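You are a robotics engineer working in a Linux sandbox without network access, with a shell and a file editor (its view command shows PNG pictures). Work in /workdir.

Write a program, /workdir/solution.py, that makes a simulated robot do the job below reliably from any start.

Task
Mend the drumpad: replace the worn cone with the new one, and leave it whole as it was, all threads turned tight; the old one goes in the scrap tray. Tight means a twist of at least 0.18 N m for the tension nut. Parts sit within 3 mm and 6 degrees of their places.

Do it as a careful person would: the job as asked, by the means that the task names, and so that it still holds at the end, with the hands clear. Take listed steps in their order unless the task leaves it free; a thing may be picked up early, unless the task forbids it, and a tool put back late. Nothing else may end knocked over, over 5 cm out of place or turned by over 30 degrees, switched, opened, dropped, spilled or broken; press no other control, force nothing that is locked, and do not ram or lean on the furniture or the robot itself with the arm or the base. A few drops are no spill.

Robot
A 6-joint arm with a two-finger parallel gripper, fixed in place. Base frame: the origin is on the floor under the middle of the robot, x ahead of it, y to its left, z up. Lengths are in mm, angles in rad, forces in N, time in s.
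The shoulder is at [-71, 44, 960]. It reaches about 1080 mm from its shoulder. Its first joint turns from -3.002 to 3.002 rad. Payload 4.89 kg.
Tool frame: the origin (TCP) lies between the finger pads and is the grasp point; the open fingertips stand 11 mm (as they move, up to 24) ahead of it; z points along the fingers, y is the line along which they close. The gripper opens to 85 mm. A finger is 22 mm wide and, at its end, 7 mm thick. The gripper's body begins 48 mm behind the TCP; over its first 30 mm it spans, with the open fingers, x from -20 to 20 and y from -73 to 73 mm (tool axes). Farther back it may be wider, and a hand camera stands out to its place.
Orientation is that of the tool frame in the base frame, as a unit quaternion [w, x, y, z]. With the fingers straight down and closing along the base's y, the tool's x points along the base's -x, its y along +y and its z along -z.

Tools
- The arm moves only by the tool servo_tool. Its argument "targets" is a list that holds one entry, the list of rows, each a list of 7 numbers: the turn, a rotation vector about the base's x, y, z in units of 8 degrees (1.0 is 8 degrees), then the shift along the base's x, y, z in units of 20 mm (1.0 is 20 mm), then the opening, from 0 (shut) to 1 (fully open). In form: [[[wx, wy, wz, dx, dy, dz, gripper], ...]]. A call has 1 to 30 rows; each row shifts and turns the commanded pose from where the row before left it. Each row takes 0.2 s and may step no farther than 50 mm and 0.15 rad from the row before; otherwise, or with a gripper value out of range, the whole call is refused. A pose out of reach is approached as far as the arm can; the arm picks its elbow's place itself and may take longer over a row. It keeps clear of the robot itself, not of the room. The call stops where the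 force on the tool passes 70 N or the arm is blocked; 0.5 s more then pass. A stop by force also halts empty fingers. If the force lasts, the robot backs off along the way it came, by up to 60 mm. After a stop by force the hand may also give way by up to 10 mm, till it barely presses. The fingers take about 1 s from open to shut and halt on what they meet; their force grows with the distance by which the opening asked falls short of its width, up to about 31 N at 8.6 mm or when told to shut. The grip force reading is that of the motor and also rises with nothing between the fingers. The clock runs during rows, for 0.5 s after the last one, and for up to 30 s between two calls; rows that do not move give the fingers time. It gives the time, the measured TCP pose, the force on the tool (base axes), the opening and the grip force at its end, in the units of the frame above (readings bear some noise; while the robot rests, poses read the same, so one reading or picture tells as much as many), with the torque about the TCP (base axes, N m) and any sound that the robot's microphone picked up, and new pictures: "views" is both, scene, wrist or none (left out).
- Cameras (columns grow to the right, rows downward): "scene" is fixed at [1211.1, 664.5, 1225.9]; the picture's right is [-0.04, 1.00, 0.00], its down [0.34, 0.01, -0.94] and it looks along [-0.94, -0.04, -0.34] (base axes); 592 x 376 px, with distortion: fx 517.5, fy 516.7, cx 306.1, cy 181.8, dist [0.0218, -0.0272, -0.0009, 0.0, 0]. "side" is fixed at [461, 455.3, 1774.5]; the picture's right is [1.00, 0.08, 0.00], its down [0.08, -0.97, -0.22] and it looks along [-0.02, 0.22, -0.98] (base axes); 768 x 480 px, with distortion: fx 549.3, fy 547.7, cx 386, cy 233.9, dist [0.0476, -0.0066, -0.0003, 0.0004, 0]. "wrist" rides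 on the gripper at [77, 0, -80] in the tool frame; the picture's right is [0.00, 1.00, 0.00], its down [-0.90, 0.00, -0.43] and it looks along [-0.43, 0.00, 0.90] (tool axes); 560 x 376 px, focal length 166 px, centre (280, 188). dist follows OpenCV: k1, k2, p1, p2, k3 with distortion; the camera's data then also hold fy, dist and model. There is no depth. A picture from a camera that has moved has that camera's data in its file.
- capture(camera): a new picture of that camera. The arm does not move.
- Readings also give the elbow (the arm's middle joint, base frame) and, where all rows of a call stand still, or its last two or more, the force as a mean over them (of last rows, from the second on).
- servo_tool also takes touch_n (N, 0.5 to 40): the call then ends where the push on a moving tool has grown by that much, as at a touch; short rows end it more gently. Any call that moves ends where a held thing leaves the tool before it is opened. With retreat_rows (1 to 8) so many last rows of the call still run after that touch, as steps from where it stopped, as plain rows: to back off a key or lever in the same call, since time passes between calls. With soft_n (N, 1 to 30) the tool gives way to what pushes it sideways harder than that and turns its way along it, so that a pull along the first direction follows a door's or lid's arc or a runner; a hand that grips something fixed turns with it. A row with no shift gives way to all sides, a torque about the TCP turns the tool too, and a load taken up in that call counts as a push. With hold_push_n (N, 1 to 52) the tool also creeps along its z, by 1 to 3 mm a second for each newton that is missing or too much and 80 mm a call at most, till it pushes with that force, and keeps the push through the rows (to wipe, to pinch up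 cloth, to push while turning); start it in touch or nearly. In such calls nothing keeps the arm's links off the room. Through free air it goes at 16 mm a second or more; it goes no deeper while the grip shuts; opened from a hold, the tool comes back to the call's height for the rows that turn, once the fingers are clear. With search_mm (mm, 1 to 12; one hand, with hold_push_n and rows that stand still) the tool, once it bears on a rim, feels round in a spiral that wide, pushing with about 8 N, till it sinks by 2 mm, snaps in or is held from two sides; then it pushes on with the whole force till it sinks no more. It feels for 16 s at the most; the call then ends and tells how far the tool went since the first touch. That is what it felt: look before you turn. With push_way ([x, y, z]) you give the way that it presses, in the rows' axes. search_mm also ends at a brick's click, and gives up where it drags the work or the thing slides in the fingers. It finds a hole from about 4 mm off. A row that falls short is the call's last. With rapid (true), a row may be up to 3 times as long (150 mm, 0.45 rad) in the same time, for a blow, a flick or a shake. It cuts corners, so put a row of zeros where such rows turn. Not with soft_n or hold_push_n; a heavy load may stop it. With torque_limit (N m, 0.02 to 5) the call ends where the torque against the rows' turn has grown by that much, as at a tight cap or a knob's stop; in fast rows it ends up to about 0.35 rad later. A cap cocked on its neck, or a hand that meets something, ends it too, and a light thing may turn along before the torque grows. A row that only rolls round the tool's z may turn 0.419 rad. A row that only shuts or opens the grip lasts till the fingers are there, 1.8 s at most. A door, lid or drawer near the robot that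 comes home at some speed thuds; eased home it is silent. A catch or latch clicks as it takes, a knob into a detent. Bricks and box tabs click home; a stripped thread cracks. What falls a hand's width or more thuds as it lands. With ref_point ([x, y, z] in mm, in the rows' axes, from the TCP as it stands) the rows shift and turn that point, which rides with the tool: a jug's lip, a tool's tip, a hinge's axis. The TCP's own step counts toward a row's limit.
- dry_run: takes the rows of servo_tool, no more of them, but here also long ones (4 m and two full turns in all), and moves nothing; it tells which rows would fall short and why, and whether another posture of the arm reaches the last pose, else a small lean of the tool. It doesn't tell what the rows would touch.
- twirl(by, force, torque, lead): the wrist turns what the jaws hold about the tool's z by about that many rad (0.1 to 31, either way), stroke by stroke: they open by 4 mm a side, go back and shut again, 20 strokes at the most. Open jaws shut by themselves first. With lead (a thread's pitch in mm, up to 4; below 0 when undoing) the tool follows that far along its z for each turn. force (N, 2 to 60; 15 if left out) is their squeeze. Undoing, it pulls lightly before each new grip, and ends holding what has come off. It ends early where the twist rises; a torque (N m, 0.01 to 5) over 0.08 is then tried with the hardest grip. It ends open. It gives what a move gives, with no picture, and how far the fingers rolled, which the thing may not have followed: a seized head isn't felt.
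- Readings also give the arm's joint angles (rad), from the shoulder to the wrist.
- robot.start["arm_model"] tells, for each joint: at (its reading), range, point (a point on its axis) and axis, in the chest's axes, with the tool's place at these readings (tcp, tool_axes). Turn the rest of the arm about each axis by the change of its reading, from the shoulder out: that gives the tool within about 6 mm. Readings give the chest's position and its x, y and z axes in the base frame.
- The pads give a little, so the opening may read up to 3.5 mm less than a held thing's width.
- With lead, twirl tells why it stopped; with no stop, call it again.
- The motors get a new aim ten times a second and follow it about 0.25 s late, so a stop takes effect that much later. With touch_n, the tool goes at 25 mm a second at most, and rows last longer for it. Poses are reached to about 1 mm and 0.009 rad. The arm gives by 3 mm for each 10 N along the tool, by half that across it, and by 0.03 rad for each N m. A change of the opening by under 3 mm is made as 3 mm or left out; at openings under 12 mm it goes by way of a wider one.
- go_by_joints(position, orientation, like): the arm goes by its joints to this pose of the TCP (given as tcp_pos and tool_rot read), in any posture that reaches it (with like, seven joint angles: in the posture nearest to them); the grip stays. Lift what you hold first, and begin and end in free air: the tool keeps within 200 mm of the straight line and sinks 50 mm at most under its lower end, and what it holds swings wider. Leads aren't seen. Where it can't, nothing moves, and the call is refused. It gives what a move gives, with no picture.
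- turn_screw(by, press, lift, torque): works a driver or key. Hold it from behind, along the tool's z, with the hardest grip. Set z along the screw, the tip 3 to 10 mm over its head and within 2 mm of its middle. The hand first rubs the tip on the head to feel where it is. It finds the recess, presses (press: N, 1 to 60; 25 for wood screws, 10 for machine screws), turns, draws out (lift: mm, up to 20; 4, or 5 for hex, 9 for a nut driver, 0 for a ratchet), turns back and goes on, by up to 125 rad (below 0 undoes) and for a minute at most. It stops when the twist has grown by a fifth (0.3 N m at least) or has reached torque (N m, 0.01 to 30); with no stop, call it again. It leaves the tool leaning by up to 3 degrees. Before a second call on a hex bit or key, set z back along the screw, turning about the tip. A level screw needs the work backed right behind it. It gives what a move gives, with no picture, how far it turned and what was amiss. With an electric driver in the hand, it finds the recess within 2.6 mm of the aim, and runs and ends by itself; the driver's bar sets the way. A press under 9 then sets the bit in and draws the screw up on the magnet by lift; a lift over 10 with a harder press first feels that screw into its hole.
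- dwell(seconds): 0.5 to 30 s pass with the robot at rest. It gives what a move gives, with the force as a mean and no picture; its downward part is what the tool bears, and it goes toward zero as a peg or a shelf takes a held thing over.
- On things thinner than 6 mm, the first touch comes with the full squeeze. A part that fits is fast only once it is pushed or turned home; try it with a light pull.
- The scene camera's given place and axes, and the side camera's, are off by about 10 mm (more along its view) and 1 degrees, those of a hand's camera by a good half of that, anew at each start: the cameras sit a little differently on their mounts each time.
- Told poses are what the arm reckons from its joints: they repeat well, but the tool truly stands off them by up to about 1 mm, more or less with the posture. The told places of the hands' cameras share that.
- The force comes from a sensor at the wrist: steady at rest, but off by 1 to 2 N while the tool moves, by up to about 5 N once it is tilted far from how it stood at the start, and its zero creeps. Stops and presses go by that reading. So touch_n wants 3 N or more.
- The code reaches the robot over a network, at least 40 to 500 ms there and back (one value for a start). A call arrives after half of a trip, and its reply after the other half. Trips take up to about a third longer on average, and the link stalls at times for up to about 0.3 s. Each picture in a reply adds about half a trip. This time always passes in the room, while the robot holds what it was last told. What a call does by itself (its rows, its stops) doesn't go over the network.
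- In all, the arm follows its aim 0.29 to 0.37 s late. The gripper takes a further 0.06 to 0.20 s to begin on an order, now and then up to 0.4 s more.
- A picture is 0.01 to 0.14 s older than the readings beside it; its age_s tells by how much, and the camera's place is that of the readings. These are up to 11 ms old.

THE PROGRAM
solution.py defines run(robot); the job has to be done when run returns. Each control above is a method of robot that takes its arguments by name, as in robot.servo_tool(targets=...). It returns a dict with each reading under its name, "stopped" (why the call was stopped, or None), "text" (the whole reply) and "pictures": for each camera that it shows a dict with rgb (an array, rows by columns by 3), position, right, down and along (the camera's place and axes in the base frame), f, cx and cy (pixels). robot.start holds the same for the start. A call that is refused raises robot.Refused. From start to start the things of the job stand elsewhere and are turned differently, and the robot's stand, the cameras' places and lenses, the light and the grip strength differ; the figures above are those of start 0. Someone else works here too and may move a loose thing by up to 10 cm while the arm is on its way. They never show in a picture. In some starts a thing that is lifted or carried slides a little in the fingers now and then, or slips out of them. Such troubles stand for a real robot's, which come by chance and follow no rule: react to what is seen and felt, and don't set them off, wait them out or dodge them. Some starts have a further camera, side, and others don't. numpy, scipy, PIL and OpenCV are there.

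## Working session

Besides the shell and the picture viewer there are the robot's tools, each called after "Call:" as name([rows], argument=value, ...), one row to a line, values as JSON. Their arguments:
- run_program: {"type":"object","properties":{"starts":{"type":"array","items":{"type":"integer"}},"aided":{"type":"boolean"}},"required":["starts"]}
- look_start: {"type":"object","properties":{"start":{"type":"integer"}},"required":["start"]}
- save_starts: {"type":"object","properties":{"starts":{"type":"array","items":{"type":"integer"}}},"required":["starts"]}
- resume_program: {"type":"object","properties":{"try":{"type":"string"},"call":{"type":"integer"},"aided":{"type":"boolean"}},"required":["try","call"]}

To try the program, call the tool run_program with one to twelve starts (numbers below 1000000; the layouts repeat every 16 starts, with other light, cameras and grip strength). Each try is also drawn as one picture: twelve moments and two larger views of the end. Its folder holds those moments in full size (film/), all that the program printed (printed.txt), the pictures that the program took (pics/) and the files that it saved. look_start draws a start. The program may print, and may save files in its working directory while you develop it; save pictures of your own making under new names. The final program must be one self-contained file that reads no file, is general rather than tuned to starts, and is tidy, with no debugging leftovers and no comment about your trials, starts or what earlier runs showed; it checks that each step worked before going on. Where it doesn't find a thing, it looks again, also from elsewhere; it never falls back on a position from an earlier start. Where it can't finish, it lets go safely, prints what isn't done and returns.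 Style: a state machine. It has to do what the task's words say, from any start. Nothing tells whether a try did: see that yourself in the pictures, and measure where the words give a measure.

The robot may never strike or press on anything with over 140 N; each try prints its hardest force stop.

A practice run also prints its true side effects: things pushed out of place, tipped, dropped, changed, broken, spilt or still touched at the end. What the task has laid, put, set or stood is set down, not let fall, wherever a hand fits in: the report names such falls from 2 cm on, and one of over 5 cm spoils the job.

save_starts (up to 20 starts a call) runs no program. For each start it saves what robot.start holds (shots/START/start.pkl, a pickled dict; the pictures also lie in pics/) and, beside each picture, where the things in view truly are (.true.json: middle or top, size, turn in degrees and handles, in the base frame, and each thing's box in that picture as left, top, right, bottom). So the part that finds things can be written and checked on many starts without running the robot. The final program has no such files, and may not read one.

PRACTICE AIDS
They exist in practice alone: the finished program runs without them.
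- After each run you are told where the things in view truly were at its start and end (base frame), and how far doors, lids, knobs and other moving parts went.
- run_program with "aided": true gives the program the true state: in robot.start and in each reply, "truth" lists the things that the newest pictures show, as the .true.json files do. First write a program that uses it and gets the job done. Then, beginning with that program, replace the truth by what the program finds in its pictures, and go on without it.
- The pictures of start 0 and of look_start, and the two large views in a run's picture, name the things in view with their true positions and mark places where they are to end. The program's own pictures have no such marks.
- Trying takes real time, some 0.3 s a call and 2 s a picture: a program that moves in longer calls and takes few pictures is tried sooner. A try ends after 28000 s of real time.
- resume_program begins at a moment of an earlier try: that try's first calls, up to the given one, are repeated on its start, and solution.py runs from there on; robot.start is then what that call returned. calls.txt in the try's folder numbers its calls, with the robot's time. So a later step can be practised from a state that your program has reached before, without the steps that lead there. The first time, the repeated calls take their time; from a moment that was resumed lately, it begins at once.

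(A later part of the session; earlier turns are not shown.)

```bash
cd /workdir; cat src/c_*.py src/d_*.py
```

```text
# ---------------------------------------------------------------- the arm

class Trouble(Exception):
    """A step did not work."""


class Arm:
    """Moves the tool to absolute poses and keeps track of the pose that the robot aims at."""

    WRIST_LIMIT, STAND_RADIUS = 2.95, 470.0

    def __init__(self, robot):
        self.robot = robot
        self.read(robot.start)
        self.aim, self.aim_axes = self.place.copy(), self.axes.copy()
        self.opening, self.wary_moves = self.width, 0
        model = robot.start["arm_model"]
        joints = np.array(model["point"]) + robot.start["chest position"]
        across = np.array(model["axis"][1])
        self.base, self.shoulder_z = joints[0, :2], joints[1, 2]
        self.span = length(np.cross(joints[3] - joints[1], across)) + length(np.cross(joints[4] - joints[3], across))
        self.side_step = abs((joints[5] - joints[0]) @ across)
        self.wrist_step = abs((joints[6] - joints[5]) @ model["axis"][5])
        self.hand_length = abs((np.array(model["tcp"]) - model["point"][5]) @ model["axis"][6])

    def read(self, reply):
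        w, x, y, z = reply["tool_rot"]
        self.reply = reply
        self.place = np.array(reply["tcp_pos"], float)
        self.axes = Rotation.from_quat([x, y, z, w]).as_matrix()
        self.twist = float(np.array(reply["wrist_torque"]) @ -UP)
        self.width = reply["width"]
        self.squeeze = reply["finger_force"]
        self.wrist = reply["joint angles"][-1]
        self.stopped = reply["stopped"]

    def holds(self):
        return self.width > 3 and self.squeeze > 2

    def wrist_frame(self, place, axes):
        """The middle of the wrist at a pose, the bearing of the arm's plane and the axis of the last joint but one."""
        wrist = place - self.hand_length * axes[:, 2]
        offset = wrist[:2] - self.base
        swing = bearing(offset) - np.arcsin(self.side_step / max(length(offset), self.side_step + 1.0))
        slope = np.arctan2(axes[:2, 2] @ unit(swing), -axes[2, 2])
        return wrist, swing, at(np.cos(slope) * unit(swing), np.sin(slope))

    def housings(self, place, axes):
        """The middles of the wrist's three housings, the one at the forearm last."""
        wrist, swing, outward = self.wrist_frame(place, axes)
        inner = wrist - self.wrist_step * outward
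        return np.array([wrist, inner, inner - self.side_step * at(unit(swing + np.pi / 2), 0.0)])

    def reach_left(self, place, axes):
        return self.span - length(self.housings(place, axes)[2] - at(self.base, self.shoulder_z))

    def wrist_for(self, place, axes):
        inward = -self.wrist_frame(place, axes)[2]
        return np.arctan2(-inward @ axes[:, 1], inward @ axes[:, 0])

    def reaches(self, place, axes, rise):
        """Whether the arm can come down to a pose from some way above it."""
        off_stand = length(self.wrist_frame(place, axes)[0][:2] - self.base) > self.STAND_RADIUS
        return (off_stand and abs(self.wrist_for(place, axes)) < self.WRIST_LIMIT
                and min(self.reach_left(place, axes), self.reach_left(place + UP * rise, axes)) > 4.5)

    def homeward(self, xy):
        """The heading at which the last joint stands in the middle of its range."""
        return self.wrist_frame(at(xy, 0.0), attitude(0.0))[1] + np.pi

    def heading_for(self, xy, wrist):
        return self.homeward(xy) - wrist

    def within_reach(self, place, axes, spare=6.0):
        """A place, drawn toward the base as far as the arm needs."""
        place = np.array(place, float)
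        for _ in range(20):
            if (lacking := spare - self.reach_left(place, axes)) <= 0:
                break
            place[:2] += (lacking + 0.5) * unit(bearing(self.base - place[:2]))
        return place

    def row(self, shift=(0.0, 0.0, 0.0), spin=(0.0, 0.0, 0.0)):
        return [*(np.asarray(spin) / np.radians(8.0)), *(np.asarray(shift) / 20.0), min(self.opening / 85.0, 1.0)]

    def send(self, rows, **options):
        """Runs rows and says whether all of them ran."""
        for first in range(0, len(rows), 30):
            part = np.array(rows[first:first + 30], float)
            self.read(self.robot.servo_tool(targets=[part.tolist()], **options))
            for row in part:
                self.aim = self.aim + row[3:6] * 20.0
                self.aim_axes = turn(row[:3] * np.radians(8.0)) @ self.aim_axes
            astray = length(self.place - self.aim) > 12 or length(turn_between(self.axes, self.aim_axes)) > 0.1
            if self.stopped or astray or "out of reach" in self.reply["text"]:
                self.aim, self.aim_axes = self.place.copy(), self.axes.copy()
                return False
        return True

    def rows_through(self, poses):
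        rows, place, axes = [], self.aim, self.aim_axes
        for next_place, next_axes in poses:
            rows.append(self.row(next_place - place, turn_between(axes, next_axes)))
            place, axes = next_place, next_axes
        return rows

    def line(self, start, goal, step, pivot=(0.0, 0.0, 0.0)):
        """Poses that take a point of the tool along a straight line, turning the way that the last joint allows."""
        (heading, tilt), (goal_heading, goal_tilt) = split(start[1]), split(goal[1])
        about = wrap(self.homeward(goal[0]) - self.homeward(start[0])) - (self.wrist_for(*goal) - self.wrist_for(*start))
        sweep = about + wrap(goal_heading - heading - about)
        first, last = start[0] + start[1] @ pivot, goal[0] + goal[1] @ pivot
        way = length(last - first) + abs(sweep) * length(np.asarray(pivot))
        count = int(np.ceil(max(way / step, (abs(sweep) + length(goal_tilt - tilt)) / 0.14, 1) - 1e-6))
        parts = np.arange(1, count + 1) / count
        turned = [attitude(heading + sweep * part, tilt + (goal_tilt - tilt) * part) for part in parts]
        places = [self.within_reach(first + (last - first) * part - axes @ pivot, axes, 1.0) for part, axes in zip(parts, turned)]
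        return list(zip(places[:-1] + [goal[0]], turned))

    def trust_reading(self):
        """Pulls the aim toward the measured pose; right only while the tool touches nothing."""
        miss, twist = self.place - self.aim, turn_between(self.aim_axes, self.axes)
        self.aim = self.aim + miss * np.where(np.abs(miss) > 1.2, 0.9, 0.4)
        self.aim_axes = turn(twist * np.where(np.abs(twist) > 0.012, 0.9, 0.3)) @ self.aim_axes

    def follow(self, poses):
        """A move through free air. A wary one goes slowly and ends at a touch."""
        options, self.wary_moves = {"touch_n": 25.0} if self.wary_moves > 0 else {}, self.wary_moves - 1
        if not self.send(self.rows_through(poses), **options):
            raise Trouble("a move ended early: %s" % (self.stopped or "out of reach"))
        self.trust_reading()

    def move(self, place, axes=None, step=35.0):
        goal = np.asarray(place, float), self.aim_axes if axes is None else axes
        self.follow(self.line((self.aim, self.aim_axes), goal, step))

    def settle(self, place, axes, tolerance=0.5, angle=0.01):
        """A move that is repeated until the measured pose agrees."""
        for _ in range(4):
            if length((self.place - place) * (1, 1, 0.4)) < tolerance and length(turn_between(self.axes, axes)) < angle:
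                return
            self.move(place, axes)

    def swing(self, place, axes):
        """A move along an arc round the base, which keeps the arm off the robot's stand."""
        poses = self.line((self.aim, self.aim_axes), (place, axes), 30.0)
        start, goal = self.aim[:2] - self.base, place[:2] - self.base
        parts = np.arange(1, len(poses) + 1) / len(poses)
        radii = length(start) + (length(goal) - length(start)) * parts
        arc = self.base + radii[:, None] * unit(bearing(start) + wrap(bearing(goal) - bearing(start)) * parts)
        self.follow([(at(xy, pose[0][2]), pose[1]) for xy, pose in zip(arc, poses)])

    def feel(self, z, force=4.0, step=1.5, along=UP):
        """A slow move up or down along a line; says whether it ended at a touch."""
        count = int(np.ceil(max(abs(z - self.aim[2]) / step, 1)))
        return not self.send([self.row(along / along[2] * (z - self.aim[2]) / count)] * count, touch_n=force)

    def roll(self, angle, rise=0.0, pace=0.41, first=(), **options):
        """Turns the hand about the upright through the TCP, clockwise from above, after some first rows."""
        pace = pace if length(split(self.aim_axes)[1]) < 0.03 else min(pace, 0.145)
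        count = int(np.ceil(max(abs(angle) / pace, 1)))
        return self.send([*first] + [self.row(UP * rise / count, -UP * angle / count)] * count, **options)

    def grip_row(self, opening):
        self.opening = opening
        return self.row()

    def grip(self, opening):
        self.send([self.grip_row(opening)])

    def rest(self):
        """Stands still for a steady reading."""
        self.send([self.row()] * 2)


# ---------------------------------------------------------------- pictures

def fingertips(width):
    """How far the fingertips stand ahead of the TCP."""
    return 23.5 - 12.5 * (width / 85.0) ** 2.2


class View:
    """A picture with its camera. A mount is a correction of the camera: a shift and a turn in its own axes."""

    def __init__(self, picture, mount=None, width=None):
        self.rgb = np.ascontiguousarray(picture["rgb"], np.float32)
        self.light = np.log(self.rgb.mean(2) + 12.0)
        self.told_place = np.array(picture["position"], float)
        self.told_axes = np.array([picture[name] for name in ("right", "down", "along")], float).T
        self.focal = np.array([picture["f"], picture.get("fy", picture["f"])])
        self.middle = np.array([picture["cx"], picture["cy"]])
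        self.dist = picture.get("dist", np.zeros(5))
        self.remount(np.zeros(6) if mount is None else mount)
        self.clear = np.ones(self.light.shape, np.float32)
        if width is not None:
            self.hide_fingers(width)

    def remount(self, mount):
        self.place = self.told_place + self.told_axes @ mount[:3]
        self.axes = self.told_axes @ turn(mount[3:])

    def within(self, origin, axes):
        """The same view in the frame of a thing."""
        other = copy(self)
        other.place, other.axes = (self.place - origin) @ axes, axes.T @ self.axes
        return other

    def hide_fingers(self, width):
        """Marks the part of a wrist picture that the gripper covers."""
        half, tip = width / 2, fingertips(width)
        for side in (-1, 1):
            self.hide([(x, side * y, z) for x in (-12, 12) for y in (half - 1.5, half + 9) for z in (tip + 1, tip - 40)])
            self.hide([(x, side * y, z) for x in (-12, 20)
                       for y, z in ((half + 1, tip - 38), (half + 25, tip - 44), (half / 4 + 70, -95), (6, -95))])
        self.hide([(x, y, z) for x in (-12, 36) for y in (-40, 40) for z in (-57, -85)])

    def hide(self, tool_points):
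        local = (np.array(tool_points, float) - CAMERA_PLACE) @ CAMERA_AXES
        self.clear[self.cover(self.told_place + local @ self.told_axes.T)] = 0.0

    def cover(self, points):
        """The pixels that a convex thing covers."""
        mask = np.zeros(self.light.shape, np.uint8)
        return cv2.fillConvexPoly(mask, cv2.convexHull(np.round(self.pixels(points)).astype(np.int32)), 1) > 0

    def pixels(self, points):
        local = (points - self.place) @ self.axes
        depth = np.maximum(local[..., 2], 1.0)
        x, y = np.clip(local[..., 0] / depth, -2, 2), np.clip(local[..., 1] / depth, -2, 2)
        k1, k2, p1, p2, k3 = self.dist
        r2 = np.minimum(x * x + y * y, 1.0)
        gain = 1 + r2 * (k1 + r2 * (k2 + r2 * k3))
        bent = np.stack([x * gain + 2 * p1 * x * y + p2 * (r2 + 2 * x * x),
                         y * gain + 2 * p2 * x * y + p1 * (r2 + 2 * y * y)], -1)
        return bent * self.focal + self.middle - 0.5

    def on_level(self, pixels, z):
        """Where the rays of wrist camera pixels meet a level plane."""
        rays = at((pixels + 0.5 - self.middle) / self.focal, 1.0) @ self.axes.T
        return self.place + rays * ((z - self.place[2]) / np.minimum(rays[..., 2], -1e-3))[..., None]

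    def sample(self, image, points, beyond=0.0):
        """An image's values at points in space."""
        pixels = self.pixels(points).astype(np.float32).reshape(-1, points.shape[-2], 2)
        values = cv2.remap(image, pixels, None, cv2.INTER_LINEAR, borderMode=cv2.BORDER_CONSTANT, borderValue=beyond)
        return values.reshape(points.shape[:-1] + image.shape[2:])

    def sees(self, points):
        return self.sample(self.clear, points) > 0.99

    @cached_property
    def edges(self):
        """The edges as a field of vectors at twice their normals' angle, about 1 long on any clear edge."""
        colour = cv2.GaussianBlur(np.log(self.rgb + 25.0), (0, 0), 0.7)
        down, right = np.gradient(colour, axis=(0, 1))
        field = np.dstack([(right ** 2 - down ** 2).mean(2), (2 * right * down).mean(2)])
        scale = cv2.dilate(length(field), np.ones((5, 5))) + FAINT_EDGE ** 2
        return (field * (cv2.erode(self.clear, np.ones((3, 3))) / scale)[..., None]).astype(np.float32)

    def on_edges(self, ends):
        """How well strokes lie along edges, from -1 to 1. Their ends are pixels, in rows of strokes."""
        edges = cv2.remap(self.edges, ends.mean(2).astype(np.float32), None, cv2.INTER_LINEAR)
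        return -np.sum(edges * unit(2 * bearing(ends[:, :, 1] - ends[:, :, 0])), axis=-1)

    def light_at(self, points):
        """The light at points in space, nan where they aren't seen."""
        return self.sample(np.where(self.clear > 0, self.light, np.nan).astype(np.float32), points, np.nan)

    def erase(self, strokes):
        """Takes the edges along some strokes out."""
        lines = np.round(self.pixels(strokes)).astype(np.int32)
        self.edges[cv2.polylines(np.zeros(self.light.shape, np.uint8), lines, False, 1, 2) > 0] = 0.0


def grid(centre, half, step):
    """Level places on a square grid, rows along y and columns along x."""
    ticks = np.arange(-round(half / step), round(half / step) + 1) * step
    return np.stack(np.meshgrid(ticks, ticks), -1) + np.asarray(centre)[:2]


def shifted(image, offset):
    """An image of a grid, read at an offset in cells."""
    matrix = np.array([[1, 0, -offset[0]], [0, 1, -offset[1]]], np.float32)
    return cv2.warpAffine(image, matrix, image.shape[1::-1], borderValue=np.nan)


def peak(score, places):
    index = np.unravel_index(np.argmax(score), score.shape)
    return places[index], float(score[index])


def ring_score(view, places, z):
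    """How much each place of a grid looks like the middle of a dark hoop round a light mesh."""
    step = places[0, 1, 0] - places[0, 0, 0]
    light = view.light_at(at(places, z))
    inside = cv2.GaussianBlur(light, (3, 3), 0)
    contrasts = []
    for way in unit(np.arange(20) * TAU / 20) / step:
        ring = np.fmin(shifted(light, way * (HOOP_RADIUS - 4)), shifted(light, way * (HOOP_RADIUS - 1)))
        contrasts.append(np.minimum(shifted(inside, way * 62), shifted(inside, way * 32)) - ring)
    contrasts = np.sort(np.nan_to_num(np.minimum(contrasts, 0.9)), axis=0)
    return np.maximum(contrasts[1:10].mean(0), 0.0)
```

```bash
cd /workdir; cat src/e_*.py src/g_*.py
```

```text
def circle(centre, radius, angles):
    return at(centre[:2] + np.asarray(radius)[..., None] * unit(angles), centre[2])


def all_round(count):
    return np.arange(count) * TAU / count


def outline(view, ring, span):
    """Pixels on a ring's outline, within a span of where it is expected, with their weights.

    A ring is a level circle: centre, radius, kind and side. The kind is "lighter" or "darker" (on the outside),
    "either", or "line" for a thin dark stroke. The side is 1 for the part toward the camera, -1 for the rest, 0 for all.
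    """
    centre, radius, kind, side = ring
    angles = all_round(144 if radius > 40 else 48)
    pixel = max((centre - view.place) @ view.axes[:, 2], 30.0) / view.focal[0]
    reach = int(3 * span / pixel) + 9
    points = circle(centre, radius + np.arange(-reach, reach + 1)[None, :] * pixel / 3, angles[:, None])
    light = ndimage.gaussian_filter1d(view.sample(view.light, points), 0.7, axis=0, mode="wrap")
    order = 2 if kind == "line" else 1
    strength = ndimage.gaussian_filter1d(light, 2.4, axis=1, order=order)[:, 8:-8] * 3 ** order
    strength = {"darker": -strength, "either": np.abs(strength)}.get(kind, strength)
    rays, best = np.arange(len(angles)), 1 + np.argmax(strength[:, 1:-1], axis=1)
    before, top, after = (strength[rays, best + k] for k in (-1, 0, 1))
    good = (top > 0.012) & (top > before) & (top > after) & view.sees(points).all(1)
    good &= side * (unit(angles) @ (view.place - centre)[:2] - radius) >= 0
    part = (before - after) / (2 * np.minimum(before + after - 2 * top, -1e-9))
    found = points[rays, best + 8] + part[:, None] * (points[rays, best + 9] - points[rays, best + 8])
    return view.pixels(found[good]), np.sqrt(np.minimum(top[good] / 0.06, 1.0) / len(angles))


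def misfit(view, ring, pixels):
    """How far outline pixels lie off a ring, in pixels, with strays toned down."""
    centre, radius = ring[:2]
    points = view.on_level(pixels, centre[2])
    off = (length(points[:, :2] - centre[:2]) - radius) * view.focal[0] / ((points - view.place) @ view.axes[:, 2])
    return off / (1 + (off / 0.5) ** 2) ** 0.25


def contrast(kind, inner, middle, outer):
    """How much the light across an outline looks like a kind of outline."""
    step = np.minimum(inner, outer) - middle if kind == "line" else outer - inner
    return np.nan_to_num(np.clip({"darker": -step, "either": np.abs(step)}.get(kind, step), -0.1, 0.22))


def circle_score(view, places, z, radius, kind, least_gap=0.0):
    """How clearly a circle's outline shows round each place of a grid."""
    step = places[0, 1, 0] - places[0, 0, 0]
    gap = max(1.2 * ((at(places.mean((0, 1)), z) - view.place) @ view.axes[:, 2]) / view.focal[0], step, least_gap)
    light = view.light_at(at(places, z))
    return sum(contrast(kind, *(shifted(light, way * (radius + k * gap)) for k in (-1, 0, 1))) for way in unit(all_round(24)) / step) / 24


def find_spot(view, near, z, half):
    """The middle of a head whose mesh is at z, by the hoop and then by the small circle, and how clear the hoop is."""
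    places = grid(near, half + 100, 2.0)
    rough, score = peak(ring_score(view, places, z + 13) * (length(places - near[:2]) < half), places)
    places = grid(rough, 30, 0.5)
    return peak(circle_score(view, places, z, SPOT_RADIUS, "line") * (length(places - rough) < 12), places)[0], score


class RingFit:
    """Fits values to the outlines of rings in some views. Subclasses give the rings and the views for the values."""

    def __init__(self, views, guess, spread):
        self.views, self.guess, self.spread = views, np.array(guess, float), np.array(spread, float)
        self.values, self.marks = self.guess.copy(), []

    def seen_from(self, values):
        return self.views

    def refine(self, spans, count=None):
        for span in spans:
            self.solve([(v, r, *outline(view, ring, span)) for v, view in enumerate(self.seen_from(self.values))
                        for r, ring in enumerate(self.rings(self.values)[:count])])
        return self

    def misfits(self, values):
        views, rings = self.seen_from(values), self.rings(values)
        return [misfit(views[v], rings[r], pixels) for v, r, pixels, _ in self.marks]

    def solve(self, marks):
        def residuals(change):
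            values = self.guess + change * self.spread
            return np.concatenate([off * mark[3] for off, mark in zip(self.misfits(values), marks)] + [change * 0.1])

        self.marks = marks
        self.values = self.guess + least_squares(residuals, (self.values - self.guess) / self.spread).x * self.spread

    def support(self, *rings):
        """The share of some rings' outline that shows where the fit puts it, as a mean over the views."""
        return sum(np.sum(mark[3][np.abs(off) < 0.55] ** 2)
                   for off, mark in zip(self.misfits(self.values), self.marks) if mark[1] in rings) / len(self.views)


def head_rings(origin):
    """The rings of the hoop and the head, over the point of the table under the drum's middle."""
    return [(origin + UP * MESH_HEIGHT, SPOT_RADIUS, "line", 0),
            (origin + UP * HOOP_TOP, HOOP_RADIUS, "lighter", -1), (origin + UP * RIM_TOP, RIM_RADIUS, "darker", -1)]


def best_third(score, places, centre, angles):
    """The bearing at which three places on the circle of studs score best together."""
    cells = (centre + STUD_CIRCLE * unit(angles[:, None] + THIRDS) - places[0, 0]) / (places[0, 1, 0] - places[0, 0, 0])
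    return angles[np.argmax(ndimage.map_coordinates(score, cells.T[::-1], order=1).sum(0))]


class DrumFit(RingFit):
    """The wrist camera's mount (6 values), the foot of the drum (3) and the bearing of a nut, from several sides."""

    def __init__(self, views, foot):
        super().__init__(views, [0] * 6 + [*foot, 0], [6, 6, 6, 0.012, 0.012, 0.012, 30, 30, 30, 0.1])
        spots = [head_rings(at(find_spot(view, foot, foot[2] + MESH_HEIGHT, 40)[0], foot[2]))[0] for view in views]
        self.solve([(v, 0, *outline(view, spot, 2.0)) for v, (view, spot) in enumerate(zip(views, spots))])
        self.refine((3.0, 2.0), 3)
        places = grid(self.values[6:8], 125, 0.7)
        score = sum(circle_score(view, places, self.values[8] + NUT_TOP, NUT_RADIUS, "either") for view in views)
        self.guess[9] = self.values[9] = best_third(score, places, self.values[6:8], all_round(720)[:240])
        self.refine((2.5, 1.5, 1.2))

    def seen_from(self, values):
        for view in self.views:
            view.remount(values[:6])
        return self.views

    def rings(self, values):
        tops = circle(values[6:9] + UP * NUT_TOP, STUD_CIRCLE, values[9] + THIRDS)
        return head_rings(values[6:9]) + [(top, NUT_RADIUS, "either", 0) for top in tops]

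    def set_table(self, z):
        """Takes a felt height of the table; the pictures alone can't tell it from the camera's height."""
        self.guess[8] = self.values[8] = z
        self.spread[8] = 0.003
        self.solve(self.marks)
        self.refine((1.5,))


class PoseFit(RingFit):
    """The pose of a thing that has rings round its own axis: the place of a pivot (3 values) and its tilt (2)."""

    def __init__(self, own_rings, views, middle, axes, pivot, spread):
        tilt = split(axes @ np.diag([1.0, -1.0, -1.0]))[1]
        super().__init__(views, [*pivot, *tilt[:2]], spread)
        self.own_rings, self.lever, self.level_axes = own_rings, turn(-tilt) @ (middle - pivot), turn(-tilt) @ axes

    def frame(self, values):
        tilt = turn(at(values[3:], 0.0))
        return values[:3] + tilt @ self.lever, tilt @ self.level_axes

    def seen_from(self, values):
        return [view.within(*self.frame(values)) for view in self.views]

    def rings(self, values):
        return self.own_rings


# ---------------------------------------------------------------- the bench

def find_leaflet(views, centre, table, bearings):
    """The stud behind which the leaflet leans, the distance of its foot and its slant, by where the views agree."""
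    across, heights = np.meshgrid(np.arange(-160, 161, 4.0), np.arange(24, 170, 4.0))

    def agreement(plane):
        back, foot, slant = plane
        depth = foot + slant * across + LEAFLET_LEAN * heights
        points = at(centre + across[..., None] * unit(back - np.pi / 2) + depth[..., None] * unit(back), table + heights)
        details = []
        for view in views:
            light = view.sample(view.light, points)
            detail = cv2.GaussianBlur(light, (0, 0), 1.0) - cv2.GaussianBlur(light, (0, 0), 3.0)
            details.append(np.clip(detail, -0.1, 0.1) * cv2.erode(view.sees(points).astype(np.uint8), np.ones((7, 7))))
        return np.mean(np.sum(details, 0) ** 2 - np.sum(np.square(details), 0))

    back, foot, slant = max(product(bearings, np.arange(112, 260, 7.0), (-0.06, 0.0, 0.06)), key=agreement)
    return max(product([back], foot + np.arange(-6, 7, 2.0), slant + np.arange(-3, 4) * 0.02), key=agreement)


def find_edge(views, centre, table, way):
    """How far the table top goes on from the drum in one direction, as far as the views show."""
    along, outward = np.meshgrid(np.arange(-280, 281, 4.0), np.arange(130, 380, 2.0))
    points = at(centre + outward[..., None] * unit(way) + along[..., None] * unit(way + np.pi / 2), table)
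    steps = []
    for view in views:
        colour, seen = cv2.GaussianBlur(np.log(view.sample(view.rgb, points) + 12), (1, 3), 0), view.sees(points)
        steps.append(np.where(seen[4:] & seen[:-4], length(colour[4:] - colour[:-4]), np.nan))
    strength = np.ma.median(np.ma.masked_invalid(np.hstack(steps)), axis=1).filled(0.0)
    return outward[2 + np.argmax(strength), 0] if strength.max() > max(0.1, 3 * np.median(strength)) else outward[-1, 0]


def hand_points(opening):
    """Points on the outside of the fingers, their links, the gripper's body and the camera, in the tool frame."""
    half, tip = opening / 2, fingertips(opening)
    sections = [(tip, 11, half + 7), (tip - 16, 11, half + 9), (tip - 30, 12, half + 12), (tip - 39, 19, half + 24),
                (tip - 54, 20, half / 2 + 47), (-48, 20, 73), (-70, 20, 73)]
    fingers = [(x * thick, side * (half + (wide - half) * part), z) for z, thick, wide in sections
               for x in (-1, 0, 1) for side in (-1, 1) for part in (0, 0.5, 1)]
    ring = unit(all_round(12))
    body = [at(radius * ring, z) for radius, z in ((40, -62.0), (50, -74.0), (50, -100.0), (50, -130.0), (55, -190.0))]
    return np.vstack([fingers, *body,
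                      at(CAMERA_PLACE[:2] + 16 * ring, -66.0), at(CAMERA_PLACE[:2] + 30 * ring, -86.0)])


class Bench:
    """The table, the drum's shell, the leaflet that leans behind it and the things whose places are known."""

    def __init__(self, fit, views):
        self.centre, self.table = fit.values[6:8].copy(), fit.values[8]
        self.back, self.foot, self.slant = find_leaflet(views, self.centre, self.table, fit.values[9] + THIRDS)
        self.left, self.front, self.right = (find_edge(views, self.centre, self.table, self.back + k * np.pi / 2) for k in (1, 2, 3))
        ring = circle(self.point(self.centre), np.array([[140.0], [160.0], [180.0]]), all_round(60))
        tints = [(np.log(view.sample(view.rgb, ring) + 12) - view.sample(view.light, ring)[..., None])[view.sees(ring)] for view in views]
        self.cast = np.median(np.vstack(tints), axis=0)
        self.build()

    def build(self):
        centre, table, ways = self.centre, self.table, unit(self.back + THIRDS)
        self.frame = np.array([unit(self.back - np.pi / 2), unit(self.back)]).T
        self.studs = dict(zip(NUTS, centre + STUD_CIRCLE * ways))
        self.seat = Stack(self.point(centre, MESH_HEIGHT), turn(UP * self.back))
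        self.things, self.decoys = {}, []
        self.posts = {"cup": posts(centre, 21, table + CUP_TOP), "shell": np.vstack([
            posts(centre + 73 * unit(all_round(60)), 4, table + SHELL_TOP),
            posts([self.beside(x, -100) for x in (-18, 0, 18)], 16, table + 8),
            posts([self.beside(x, 0) for x in range(-60, 61, 12)], 12, table + CUP_FLOOR - 3),
            posts(centre + 86 * ways, 13, table + 46), posts(centre + STUD_CIRCLE * ways, 9, table + HEAD_FOOT),
            posts(centre + STUD_CIRCLE * ways, 4, table + STUD_TOP)])}

    def put(self, thing):
        self.things[thing.name], self.posts[thing.name] = thing, thing.posts()

    def remove(self, name):
        self.posts.pop(name, None)
        return self.things.pop(name, None)

    def shun(self, xy):
        """Keeps things from being put at a place again."""
        self.posts["shunned"] = np.vstack([self.posts.get("shunned", np.empty((0, 4))), posts(xy[:2], 10, self.table + 5)])

    def taken(self, thing):
        """Whether a piece's place is that of a known thing, or of something that only looks like a piece."""
        if not isinstance(thing, Piece):
            return False
        others = [other for other in (*self.things.values(), *self.decoys) if isinstance(other, Piece)]
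        inside = self.gaps(thing.middle[None], ("cup", "stack", "hoop", "head", "shunned"))[0] < -3
        return inside or any(length(other.middle - thing.middle) < 15 for other in others)

    def hides(self, thing, view):
        return self.gaps(np.linspace(thing.middle, view.place, 60), (thing.name, "cup", "shunned")).min() < 0

    def on_stud(self, name, rise):
        return Nut(name).resting(self.point(self.studs[name], NUT_TOP - NUT_LENGTH + rise))

    def in_cup(self, cone):
        return cone.resting(self.point(self.centre, CUP_FLOOR))

    def laid(self, part, xy, way):
        return part.posed(self.point(xy, MESH_HEIGHT - part.FOOT), turn(UP * way))

    def lies_flat(self, part):
        return part.sits_at(self.laid(part, part.middle, part.way), 0.04)

    def settled(self, part):
        """A round part's pose, made exact if it is on its seat or flat on the table."""
        if part.sits_at(self.seat):
            return part.posed(self.seat.middle, self.seat.axes)
        return self.laid(part, part.middle, part.way) if self.lies_flat(part) else part

    def point(self, xy, height=0.0):
        return at(xy, self.table + height)

    def beside(self, right, back):
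        return self.centre + self.frame @ (right, back)

    def before_leaflet(self, points, height=0.0):
        x, y = np.moveaxis((points[..., :2] - self.centre) @ self.frame, -1, 0)
        return self.foot + self.slant * x + LEAFLET_LEAN * height - y

    def inset(self, points):
        """How far places lie inside the table's edges."""
        x, y = np.moveaxis((points[..., :2] - self.centre) @ self.frame, -1, 0)
        return np.minimum(np.minimum(self.left + x, self.right - x), self.front + y)

    def gaps(self, points, skip=()):
        """How far each point in space is from the nearest thing."""
        others = np.vstack([posts(self.centre, 0, 0)] + [these for name, these in self.posts.items() if name not in skip])
        heights = points[:, 2] - self.table
        apart = cdist(points[:, :2], others[:, :2]) - others[:, 2]
        leaflet = np.maximum(0.89 * self.before_leaflet(points, heights), heights - LEAFLET_TOP)
        return np.minimum(np.maximum(apart, points[:, 2:] - others[:, 3]).min(1), leaflet)

    def floor(self, xy):
        """The point of whatever bears a small thing at a level place."""
        head, tray = self.things.get("stack", self.things.get("head")), self.things.get("tray")
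        if head and length(xy[:2] - head.middle[:2]) < RIM_RADIUS:
            return at(xy, head.middle[2])
        if length(xy[:2] - self.centre) < SHELL_RADIUS:
            return self.point(xy, CUP_FLOOR if length(xy[:2] - self.centre) < 16 else SHELL_FLOOR)
        return self.point(xy, TRAY_FLOOR if tray and tray.contains(self.point(xy)) else 0.0)

    def spots(self, radius, inset, skip=(), hollow=False):
        """Places on the table, away from its corners, with the gap that a disc or a ring would have to all else there."""
        def gap(xy):
            return np.minimum(self.gaps(self.point(xy), skip), length(xy - self.centre) - SHELL_RADIUS)

        places = grid(self.centre, 330, 10.0).reshape(-1, 2)
        places = places[(self.inset(places) > inset) & (length(places - self.beside(-self.left, -self.front)) > radius + 20)]
        gaps = np.min([gap(places + radius * way) for way in unit(all_round(48))], axis=0) - 3 if hollow else gap(places) - radius
        free = gaps > 4
        if "tray" in self.things and not hollow:
            free &= length(places - self.things["tray"].middle[:2]) > TRAY_HALF
        return places[free], gaps[free]

    def nooks(self):
        """Places along the drum and the leaflet's foot, where a small thing is easily overlooked."""
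        return [*(self.centre + 118 * unit(self.back + all_round(9))), *(self.beside(x, self.foot - 25) for x in (-160, -85, 85, 160))]

    def uncovered(self, view):
        """The pixels that show none of the things whose places are known."""
        mask = ~view.cover(circle(self.point(self.centre), SHELL_RADIUS, all_round(24)))
        for x, y, radius, top in np.vstack(list(self.posts.values())):
            mask &= ~view.cover(np.vstack([circle(at((x, y), z), radius + 4, all_round(8)) for z in (self.table, top + 2)]))
        return mask & ~view.cover(self.things["tray"].points()) if "tray" in self.things else mask

    def bare(self, view):
        """The pixels that show the table top, but for things whose places aren't known."""
        points = view.on_level(np.moveaxis(np.indices(view.light.shape)[::-1], 0, -1), self.table)
        return (self.inset(points) > 7) & (self.before_leaflet(points) > 6) & self.uncovered(view)

    def changes(self, before, view):
        """How much new detail each pixel shows, against an earlier view from the same pose."""
        old, new = (cv2.GaussianBlur(np.log(each.rgb + 25), (0, 0), 0.8) for each in (before, view))
        excess = np.maximum(new - cv2.dilate(old, np.ones((3, 3))), cv2.erode(old, np.ones((3, 3))) - new).max(2)
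        return np.clip(excess - 0.03, 0.0, 0.12) * length(view.edges) * self.uncovered(view)

    def tinted(self, view, colour):
        red, green, blue = np.moveaxis(np.log(view.rgb + 12) - self.cast, 2, 0)
        return {"blue": (blue - red > 0.3) & (blue - green > 0.1),
                "red": (red - green > 0.35) & (red - 2 * green + blue > 0.25),
                "ochre": (green - blue > 0.25) & (2 * green > red + blue)}[colour]

    def intruder(self, view, place):
        """A coloured thing that shows near a place at which the table should be bare, or None."""
        near = view.cover(circle(place, 70.0, all_round(16))) & self.bare(view) & (view.clear > 0)
        return next((thing for thing in self.things.values() if thing.colour and np.sum(self.tinted(view, thing.colour) & near) > 300), None)

    def peaks(self, views, marks, blur):
        """The places on the table at which the marked pixels of some views meet, the clearest first."""
        places = grid(self.centre, 400, 2.0)
        signs = sum(view.sample(mark.astype(np.float32) * view.clear, self.point(places, 18.0)) for view, mark in zip(views, marks))
        signs = ndimage.gaussian_filter(signs * (self.inset(places) > 0) * (self.before_leaflet(places) > 0), blur)
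        peaks = (signs == ndimage.maximum_filter(signs, 15)) & (signs > 0.15 * signs.max())
        return places[peaks][np.argsort(-signs[peaks])]

    def leads(self, thing, views):
        """Places near which a thing may be, each with how far round it to look."""
        if isinstance(thing, Round):
            return [(self.point(thing.middle), 200)]
        marks = [self.tinted(view, thing.colour) if thing.colour else length(view.edges) * self.bare(view) for view in views]
        if isinstance(thing, Tray):
            return [(self.point(xy), 20) for xy in self.peaks(views, marks, 14)[:6]]
        found = [(self.floor(xy), 20) for xy in (thing.middle, *self.peaks(views, marks, 4)[:6])]
        holders = [(self.floor(self.things[name].middle), half) for name, half in (("stack", 66), ("tray", 36)) if name in self.things]
        return found if thing.colour else found + holders
```

```bash
cd /workdir; cat src/f_*.py
```

```text
# ---------------------------------------------------------------- the things

def posts(xy, radius, top):
    """Upright cylinders that stand for a thing when poses are planned: x, y, radius and the z of the top."""
    xy = np.reshape(xy, (-1, 2))
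    return np.column_stack([xy, np.broadcast_to(radius, len(xy)), np.broadcast_to(top, len(xy))])


def strokes_of(curves):
    return np.vstack([np.stack([curve[:-1], curve[1:]], 1) for curve in curves])


def closed_ring(radius, height):
    return at(radius * unit(np.linspace(0, TAU, int(min(2.5 * radius, 70)) + 4)), height)


class Thing:
    """A rigid thing at a pose. Subclasses give its contour as short strokes and points on its outside, in its own axes."""

    colour = None

    def __init__(self, name, middle=(0.0, 0.0, 0.0), way=0.0):
        self.name, self.middle, self.axes = name, np.array(middle, float), turn(UP * way)

    def posed(self, middle, axes):
        other = copy(self)
        other.middle, other.axes = middle, axes
        return other

    @property
    def tilt(self):
        return np.arccos(np.clip(self.axes[2, 2], -1, 1))

    @property
    def way(self):
        """The bearing of the x axis; a thing that is not upright leans that way."""
        return bearing(self.axes[:, 1]) - np.pi / 2

    def parts(self):
        return [self]

    def points(self):
        return self.middle + self.outside() @ self.axes.T

    def strokes(self, view):
        return self.middle + self.contour((view.place - self.middle) @ self.axes) @ self.axes.T

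    def match(self, views, shifts=np.zeros((1, 3))):
        """How well the contour lies on edges, with the thing shifted by each of some vectors."""
        score, total = np.zeros(len(shifts)), 0.0
        for view in views:
            strokes = self.strokes(view)
            ends = view.pixels(strokes[view.sees(strokes).all(1)]).astype(np.float32)
            if len(ends):
                steps = ends[:, 1] - ends[:, 0]
                moves = (view.pixels(self.middle + shifts) - view.pixels(self.middle)).astype(np.float32)
                edges = cv2.remap(view.edges, ends.mean(1) + moves[:, None], None, cv2.INTER_LINEAR)
                score -= np.tensordot(edges, unit(2 * bearing(steps)) * length(steps)[:, None], 2)
                total += length(steps).sum()
        return score / np.sqrt((total + 30) * 100 * len(views))

    def adjusted(self, views, half, step, turns=(0.0,)):
        """The best match nearby, shifted on the level and turned, with its score."""
        shifts = at(grid((0, 0), half, step).reshape(-1, 2), 0.0)
        turned = [turn(UP * change) @ self.axes for change in turns]
        scores = np.array([self.posed(self.middle, axes).match(views, shifts) for axes in turned])
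        row, column = np.unravel_index(np.argmax(scores), scores.shape)
        return self.posed(self.middle + shifts[column], turned[row]), float(scores[row, column])


class Tray(Thing):
    colour, CLEAR, FAINT = "red", 0.3, 0.25

    @staticmethod
    def rim(half):
        ways = unit(np.linspace(0, TAU, 73))
        return at(half * ways / np.sum(ways ** 12, 1)[:, None] ** (1 / 12), TRAY_TOP)

    def contour(self, eye):
        return strokes_of([self.rim(TRAY_HALF), self.rim(TRAY_HALF - 3)])

    def outside(self):
        return self.rim(TRAY_HALF - 2)

    def posts(self):
        return posts(self.points()[:, :2], 4, self.middle[2] + TRAY_TOP)

    def contains(self, point):
        return np.abs((point - self.middle) @ self.axes)[:2].max() < TRAY_HALF - 6

    def recognised(self, views, place, half):
        tray = self.posed(place, np.eye(3)).adjusted(views, half, 2.0, all_round(96)[:24])[0]
        return tray.adjusted(views, 3, 0.5, np.arange(-3, 4) * 0.02)


class Piece(Thing):
    """A small turned part that rests at one of some tilts.

    Its profile gives radius and height from the foot up. A hold gives, for one of those tilts, a height on the
    piece's axis, the place of that point between the pads, the width there and the leans of the hand, the best first.
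    """

    def __init__(self, name, colour=None):
        super().__init__(name)
        self.colour = colour
        self.radii, self.heights = np.array(self.PROFILE).T
        self.half = self.heights[-1] / 2

    def resting(self, place, tilt=0.0, way=0.0):
        lowest = np.min((self.heights - self.half) * np.cos(tilt) - self.radii * np.sin(tilt))
        return self.posed(place - UP * lowest, turn(UP * way) @ turn([0.0, tilt, 0.0]))

    def resting_tilt(self):
        return min(self.HOLDS, key=lambda tilt: abs(tilt - self.tilt))

    def lies(self):
        return 0 < self.resting_tilt() < np.pi

    def is_held_well(self, place, axes):
        """Whether fingers at a pose are on its sides, at the height of its hold."""
        height, between_pads = self.HOLDS[self.resting_tilt()][:2]
        return abs(self.axes[:, 2] @ axes[:, 1]) < 0.5 and length(place + axes @ between_pads - self.point(height)) < 10

    def point(self, height):
        return self.middle + self.axes[:, 2] * (height - self.half)

    def outside(self):
        return np.vstack([at(radius * unit(all_round(12)), height - self.half) for radius, height in self.PROFILE])

    def posts(self):
        middles = np.array([self.point(height) for height in self.heights])
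        return posts(middles[:, :2], self.radii + 1, middles[:, 2] + self.radii * np.sin(self.tilt))

    def contour(self, eye):
        eye = eye + UP * self.half
        curves = [closed_ring(*rim) for rim in self.RIMS]
        for (r0, h0), (r1, h1) in zip(self.PROFILE, self.PROFILE[1:]):
            cosine = (r0 + (r1 - r0) / max(h1 - h0, 1e-6) * (eye[2] - h0)) / max(length(eye[:2]), 1e-6)
            for side in (-1, 1) if abs(cosine) < 1 and h1 > h0 else ():
                way = unit(bearing(eye) + side * np.arccos(cosine))
                curves.append(np.linspace(at(r0 * way, h0), at(r1 * way, h1), int((h1 - h0) / 2.5) + 2))
        strokes = strokes_of(curves)
        middles = strokes.mean(1, keepdims=True)
        rays = middles + (eye - middles) / length(eye - middles)[..., None] * np.arange(1.5, 44, 1.5)[:, None]
        hidden = length(rays[..., :2]) < np.interp(rays[..., 2], self.heights, self.radii, 0, 0) - 0.6
        return strokes[~hidden.any(1)] - UP * self.half

    def fitted(self, views, half):
        turns = np.arange(-3, 4) if self.lies() else np.zeros(1)
        return self.adjusted(views, half, 1.0, turns * 0.1)[0].adjusted(views, 1.5, 0.25, turns * 0.03)

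    def recognised(self, views, place, half):
        """The resting pose near a place that matches best, with its score. Upside down, a nut is much like another's round shadow."""
        poses = [self.resting(place, tilt) for tilt in self.HOLDS]
        rough = [pose.adjusted(views, half, 1.5, all_round(24 if pose.lies() else 1))[0] for pose in poses]
        piece, score = max((piece.fitted(views, 3) for piece in rough), key=lambda found: found[1])
        return piece, score * (0.8 if piece.resting_tilt() == np.pi else 1.0)


class Nut(Piece):
    PROFILE = ((7.1, 0.0), (7.1, 24.0), (NUT_RADIUS, 24.0), (NUT_RADIUS, NUT_LENGTH))
    RIMS = ((3.0, 0.0), PROFILE[0], *PROFILE[2:])
    HOLDS = {0.0: (38.0, (0.0, 0.0, 0.0), 25.6, (0.0, 0.14, 0.28, -0.14, -0.28, 0.4, -0.4)),
             1.33: (29.5, (-3.0, 0.0, 15.0), 25.6, (-0.84, -0.72, -0.95, -0.62, -0.3, 0.0, 0.3)),
             np.pi / 2: (29.5, (-3.0, 0.0, 15.0), 25.6, (-0.84, -0.95, -0.72, -0.62, -0.3, 0.0, 0.3)),
             np.pi: (7.5, (-5.0, 0.0, 17.7), 14.2, (0.7, 0.62, 0.3, 0.0, -0.3))}
    LET_GO_TILTS, OTHER_WIDTHS = (0.0, 0.1, 1.55), (14.2, NUT_LENGTH)
    OPENING, SQUEEZE, CLEAR, FAINT = 46.0, 0.0, 0.2, 0.12


class Cone(Piece):
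    PROFILE = RIMS = ((17.5, 0.0), (17.5, 17.0), (5.0, 36.0))
    HOLDS = {0.0: (12.0, (0.0, 0.0, 16.0), 27.0, (0.0, 0.12, 0.22, 0.35, -0.22, 0.5, -0.35, -0.5)),
             np.pi / 2: (10.0, (-3.0, 0.0, 11.5), 27.0, (-0.84, -0.72, -0.6, -0.3, 0.0, 0.3)),
             2.15: (10.0, (-3.0, 0.0, 11.5), 27.0, (-0.95, -0.6, -0.3, 0.0, 0.3))}
    LET_GO_TILTS, OTHER_WIDTHS = (0.0, 0.3, 0.55, np.pi / 2), (27.0,)
    OPENING, SQUEEZE, CLEAR, FAINT = 50.0, 23.0, 0.25, 0.2


class Round(Thing):
    """The head, the hoop or both. The middle is that of the mesh, and the x axis points at an ear.

    An outline gives height, radius, kind and side of a ring. The wall, between two radii, is where the fingers pinch.
    """

    CLEAR, FAINT = 0.8, 0.5

    def __init__(self, middle, axes):
        self.name, self.middle, self.axes = type(self).__name__.lower(), middle, axes

    def own_ears(self):
        return at(STUD_CIRCLE * unit(self.EARS), EAR_TOP - MESH_HEIGHT)

    def own_rings(self):
        return [(UP * (height - MESH_HEIGHT), *rest) for height, *rest in self.OUTLINES]

    def contour(self, eye):
        return strokes_of([centre + closed_ring(radius, 0.0) for centre, radius, _, _ in self.own_rings()])

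    def outside(self):
        mesh = closed_ring(45.0, 0.0)[::4] if self.MESH else np.empty((0, 3))
        return np.vstack([closed_ring(HOOP_RADIUS, self.FOOT - MESH_HEIGHT), mesh, self.own_ears() * 1.1 - UP * 4])

    def ears(self):
        return self.middle + self.own_ears() @ self.axes.T

    def posts(self):
        rim, ears = self.middle + closed_ring(np.mean(self.WALL), self.TOP - MESH_HEIGHT) @ self.axes.T, self.ears()
        mesh = posts(self.middle[:2], RIM_BORE, self.middle[2])[:self.MESH]
        return np.vstack([posts(rim[:, :2], 6, rim[:, 2]), posts(ears[:, :2], 10, ears[:, 2]), mesh])

    def covers(self, thing):
        own = self.posts()
        return (cdist(thing.points()[:, :2], own[:, :2]) - own[:, 2]).min() < 3

    def sits_at(self, other, tilt=0.03):
        """Whether this is where another part is; the turn counts if both have ears."""
        turned = len(self.EARS) and len(other.EARS) and abs(wrap(self.way - other.way, TAU / 3)) > 0.05
        return length(self.middle - other.middle) < 3.2 and length(self.axes[:, 2] - other.axes[:, 2]) < tilt and not turned

    def outline_scores(self, views, middles, axes, width=1.3):
        """How clearly the outlines show, some pixels wide, at each of many poses near this one."""
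        scores = np.zeros(len(middles))
        for view, (centre, radius, kind, side) in product(views, self.own_rings()):
            eye, angles = (view.place - self.middle) @ self.axes - centre, all_round(48 if radius > 40 else 20)
            angles = angles[side * (unit(angles) @ eye[:2] - radius) >= 0]
            if len(angles):
                own = circle(centre, radius + np.array([[-1], [0], [1]]) * width * length(eye) / view.focal[0], angles)
                scores += contrast(kind, *(view.light_at(middles[:, None] + points @ axes.swapaxes(1, 2)) for points in own)).sum(1)
        return scores

    def fitted(self, views, spread, pivot=None):
        """The pose that fits the outlines best, and how much of them shows there. The spread is that of a pivot."""
        fit = PoseFit(self.own_rings(), views, self.middle, self.axes, self.middle if pivot is None else pivot, spread).refine((2.5, 1.5, 1.2))
        return self.posed(*fit.frame(fit.values)), fit.support(*range(len(self.OUTLINES)))

    def with_ears(self, views):
        """The same pose, turned about its axis to where the ears show that the wall doesn't hide."""
        if not len(self.EARS):
            return self
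        turns, scores = all_round(1800) - TAU / 6, 0.0
        ears = at(STUD_CIRCLE * unit(turns), EAR_TOP - MESH_HEIGHT)
        strokes = ears[:, None, None] + strokes_of([closed_ring(HOLE_RADIUS, 0.0), closed_ring(EAR_RADIUS, 0.0)])
        for view in (view.within(self.middle, self.axes) for view in views):
            in_sight = np.sum((ears - view.place)[:, :2] * unit(turns), axis=1) < view.place[2] / 2
            scores += (view.on_edges(view.pixels(strokes)).sum(1) * in_sight).reshape(3, -1).sum(0)
        expected = np.abs(turns[:600]) < 0.06
        return self.posed(self.middle, self.axes @ turn(UP * turns[np.argmax(scores * (1 + 0.4 * expected))]))

    def closed_in_on(self, views, middle):
        """The pose near a middle that shows best, by drawing poses at random round the best ones so far."""
        chance, best, spread = np.random.default_rng(0), np.array([[*middle, 0.0, 0.0]]), np.array([*[self.SLACK] * 3, 0.25, 0.25])
        for narrow in 0.7 ** np.arange(9):
            values = chance.choice(best, 1500) + chance.normal(size=(1500, 5)) * spread * narrow
            middles, axes = values[:, :3], turn(at(values[:, 3:], 0.0)) @ turn(UP * self.way)
            order = np.argsort(-self.posed(middle, self.axes).outline_scores(views, middles, axes, 1.3 + 1.5 * narrow))
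            best = values[order[:30]]
        return self.posed(middles[order[0]], axes[order[0]])

    def recognised(self, views, place, half):
        """The pose near a place that fits best, flat or leaning, with its score."""
        height, radius, gap, step = self.DARK_RING
        places, levels = grid(place, half + radius + 8, step), place[2] + np.arange(4, 100, 8)
        scores = np.array([sum(circle_score(view, places, z + height - MESH_HEIGHT, radius, "line", gap) for view in views) for z in levels])
        scores *= length(places - place[:2]) < half
        peaks = np.argwhere(scores == ndimage.maximum_filter(scores, (5, 15, 15)))
        middles = [at(places[row, column], levels[level]) for level, row, column in peaks[np.argsort(-scores[tuple(peaks.T)])[:3]]]
        seeds = [self] + [self.closed_in_on(views, middle) for middle in middles]
        part, support = max((seed.fitted(views, [4, 4, 4, 0.05, 0.05]) for seed in seeds), key=lambda found: found[1])
        return part.with_ears(views), support

    def pinches(self):
        """The grasps on the wall, each with its flaw: the camera is not over an ear, or the fingers slant, worst if that dips the camera."""
        for angle, side in product(all_round(24), (-1, 1)):
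            heading, tip = angle + side * np.pi / 2, at(np.mean(self.WALL) * unit(angle), PINCH_HEIGHT - MESH_HEIGHT - fingertips(0))
            for lean in {0.0, round(-lean_of(self.axes @ attitude(heading)), 1)}:
                axes = leaning(heading, lean)
                place = tip + UP * 11 * abs(np.sin(lean)) - axes[:, 2] * fingertips(0)
                yield (-place @ axes, axes.T), abs(wrap(angle + side * np.pi / 6, TAU / 3)) + max(2.8 * lean, -1.2 * lean)

    def fits_grip(self, width):
        return abs(width - np.ptp(self.WALL)) < 2.2


class Head(Round):
    OUTLINES = ((MESH_HEIGHT, SPOT_RADIUS, "line", 0), (RIM_TOP, RIM_BORE, "either", -1), (RIM_TOP, RIM_RADIUS, "either", -1))
    FOOT, TOP, WALL, MESH, EARS = HEAD_FOOT, RIM_TOP, (RIM_BORE, RIM_RADIUS), True, THIRDS[:0]
    DARK_RING, SLACK = (MESH_HEIGHT, SPOT_RADIUS, 0.0, 1.0), 3.0


class Hoop(Round):
    OUTLINES = ((HOOP_TOP, HOOP_BORE, "lighter", -1), (HOOP_TOP, HOOP_BORE, "darker", 1),
                (HOOP_TOP, HOOP_RADIUS, "either", -1), (HOOP_TOP, HOOP_RADIUS, "darker", 1))
    FOOT, TOP, WALL, MESH, EARS = HOOP_FOOT, HOOP_TOP, (HOOP_BORE, HOOP_RADIUS), False, THIRDS
    DARK_RING, SLACK = (HOOP_TOP - 3, 84.5, 9.0, 2.0), 10.0


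class Stack(Hoop):
    """The head with the hoop on it."""

    OUTLINES = (*Hoop.OUTLINES, Head.OUTLINES[0], (RIM_TOP, RIM_RADIUS, "darker", -1))
    FOOT, WALL, MESH = HEAD_FOOT, (RIM_BORE, HOOP_RADIUS), True

    def parts(self):
        return [Head(self.middle, self.axes), Hoop(self.middle, self.axes)]
```

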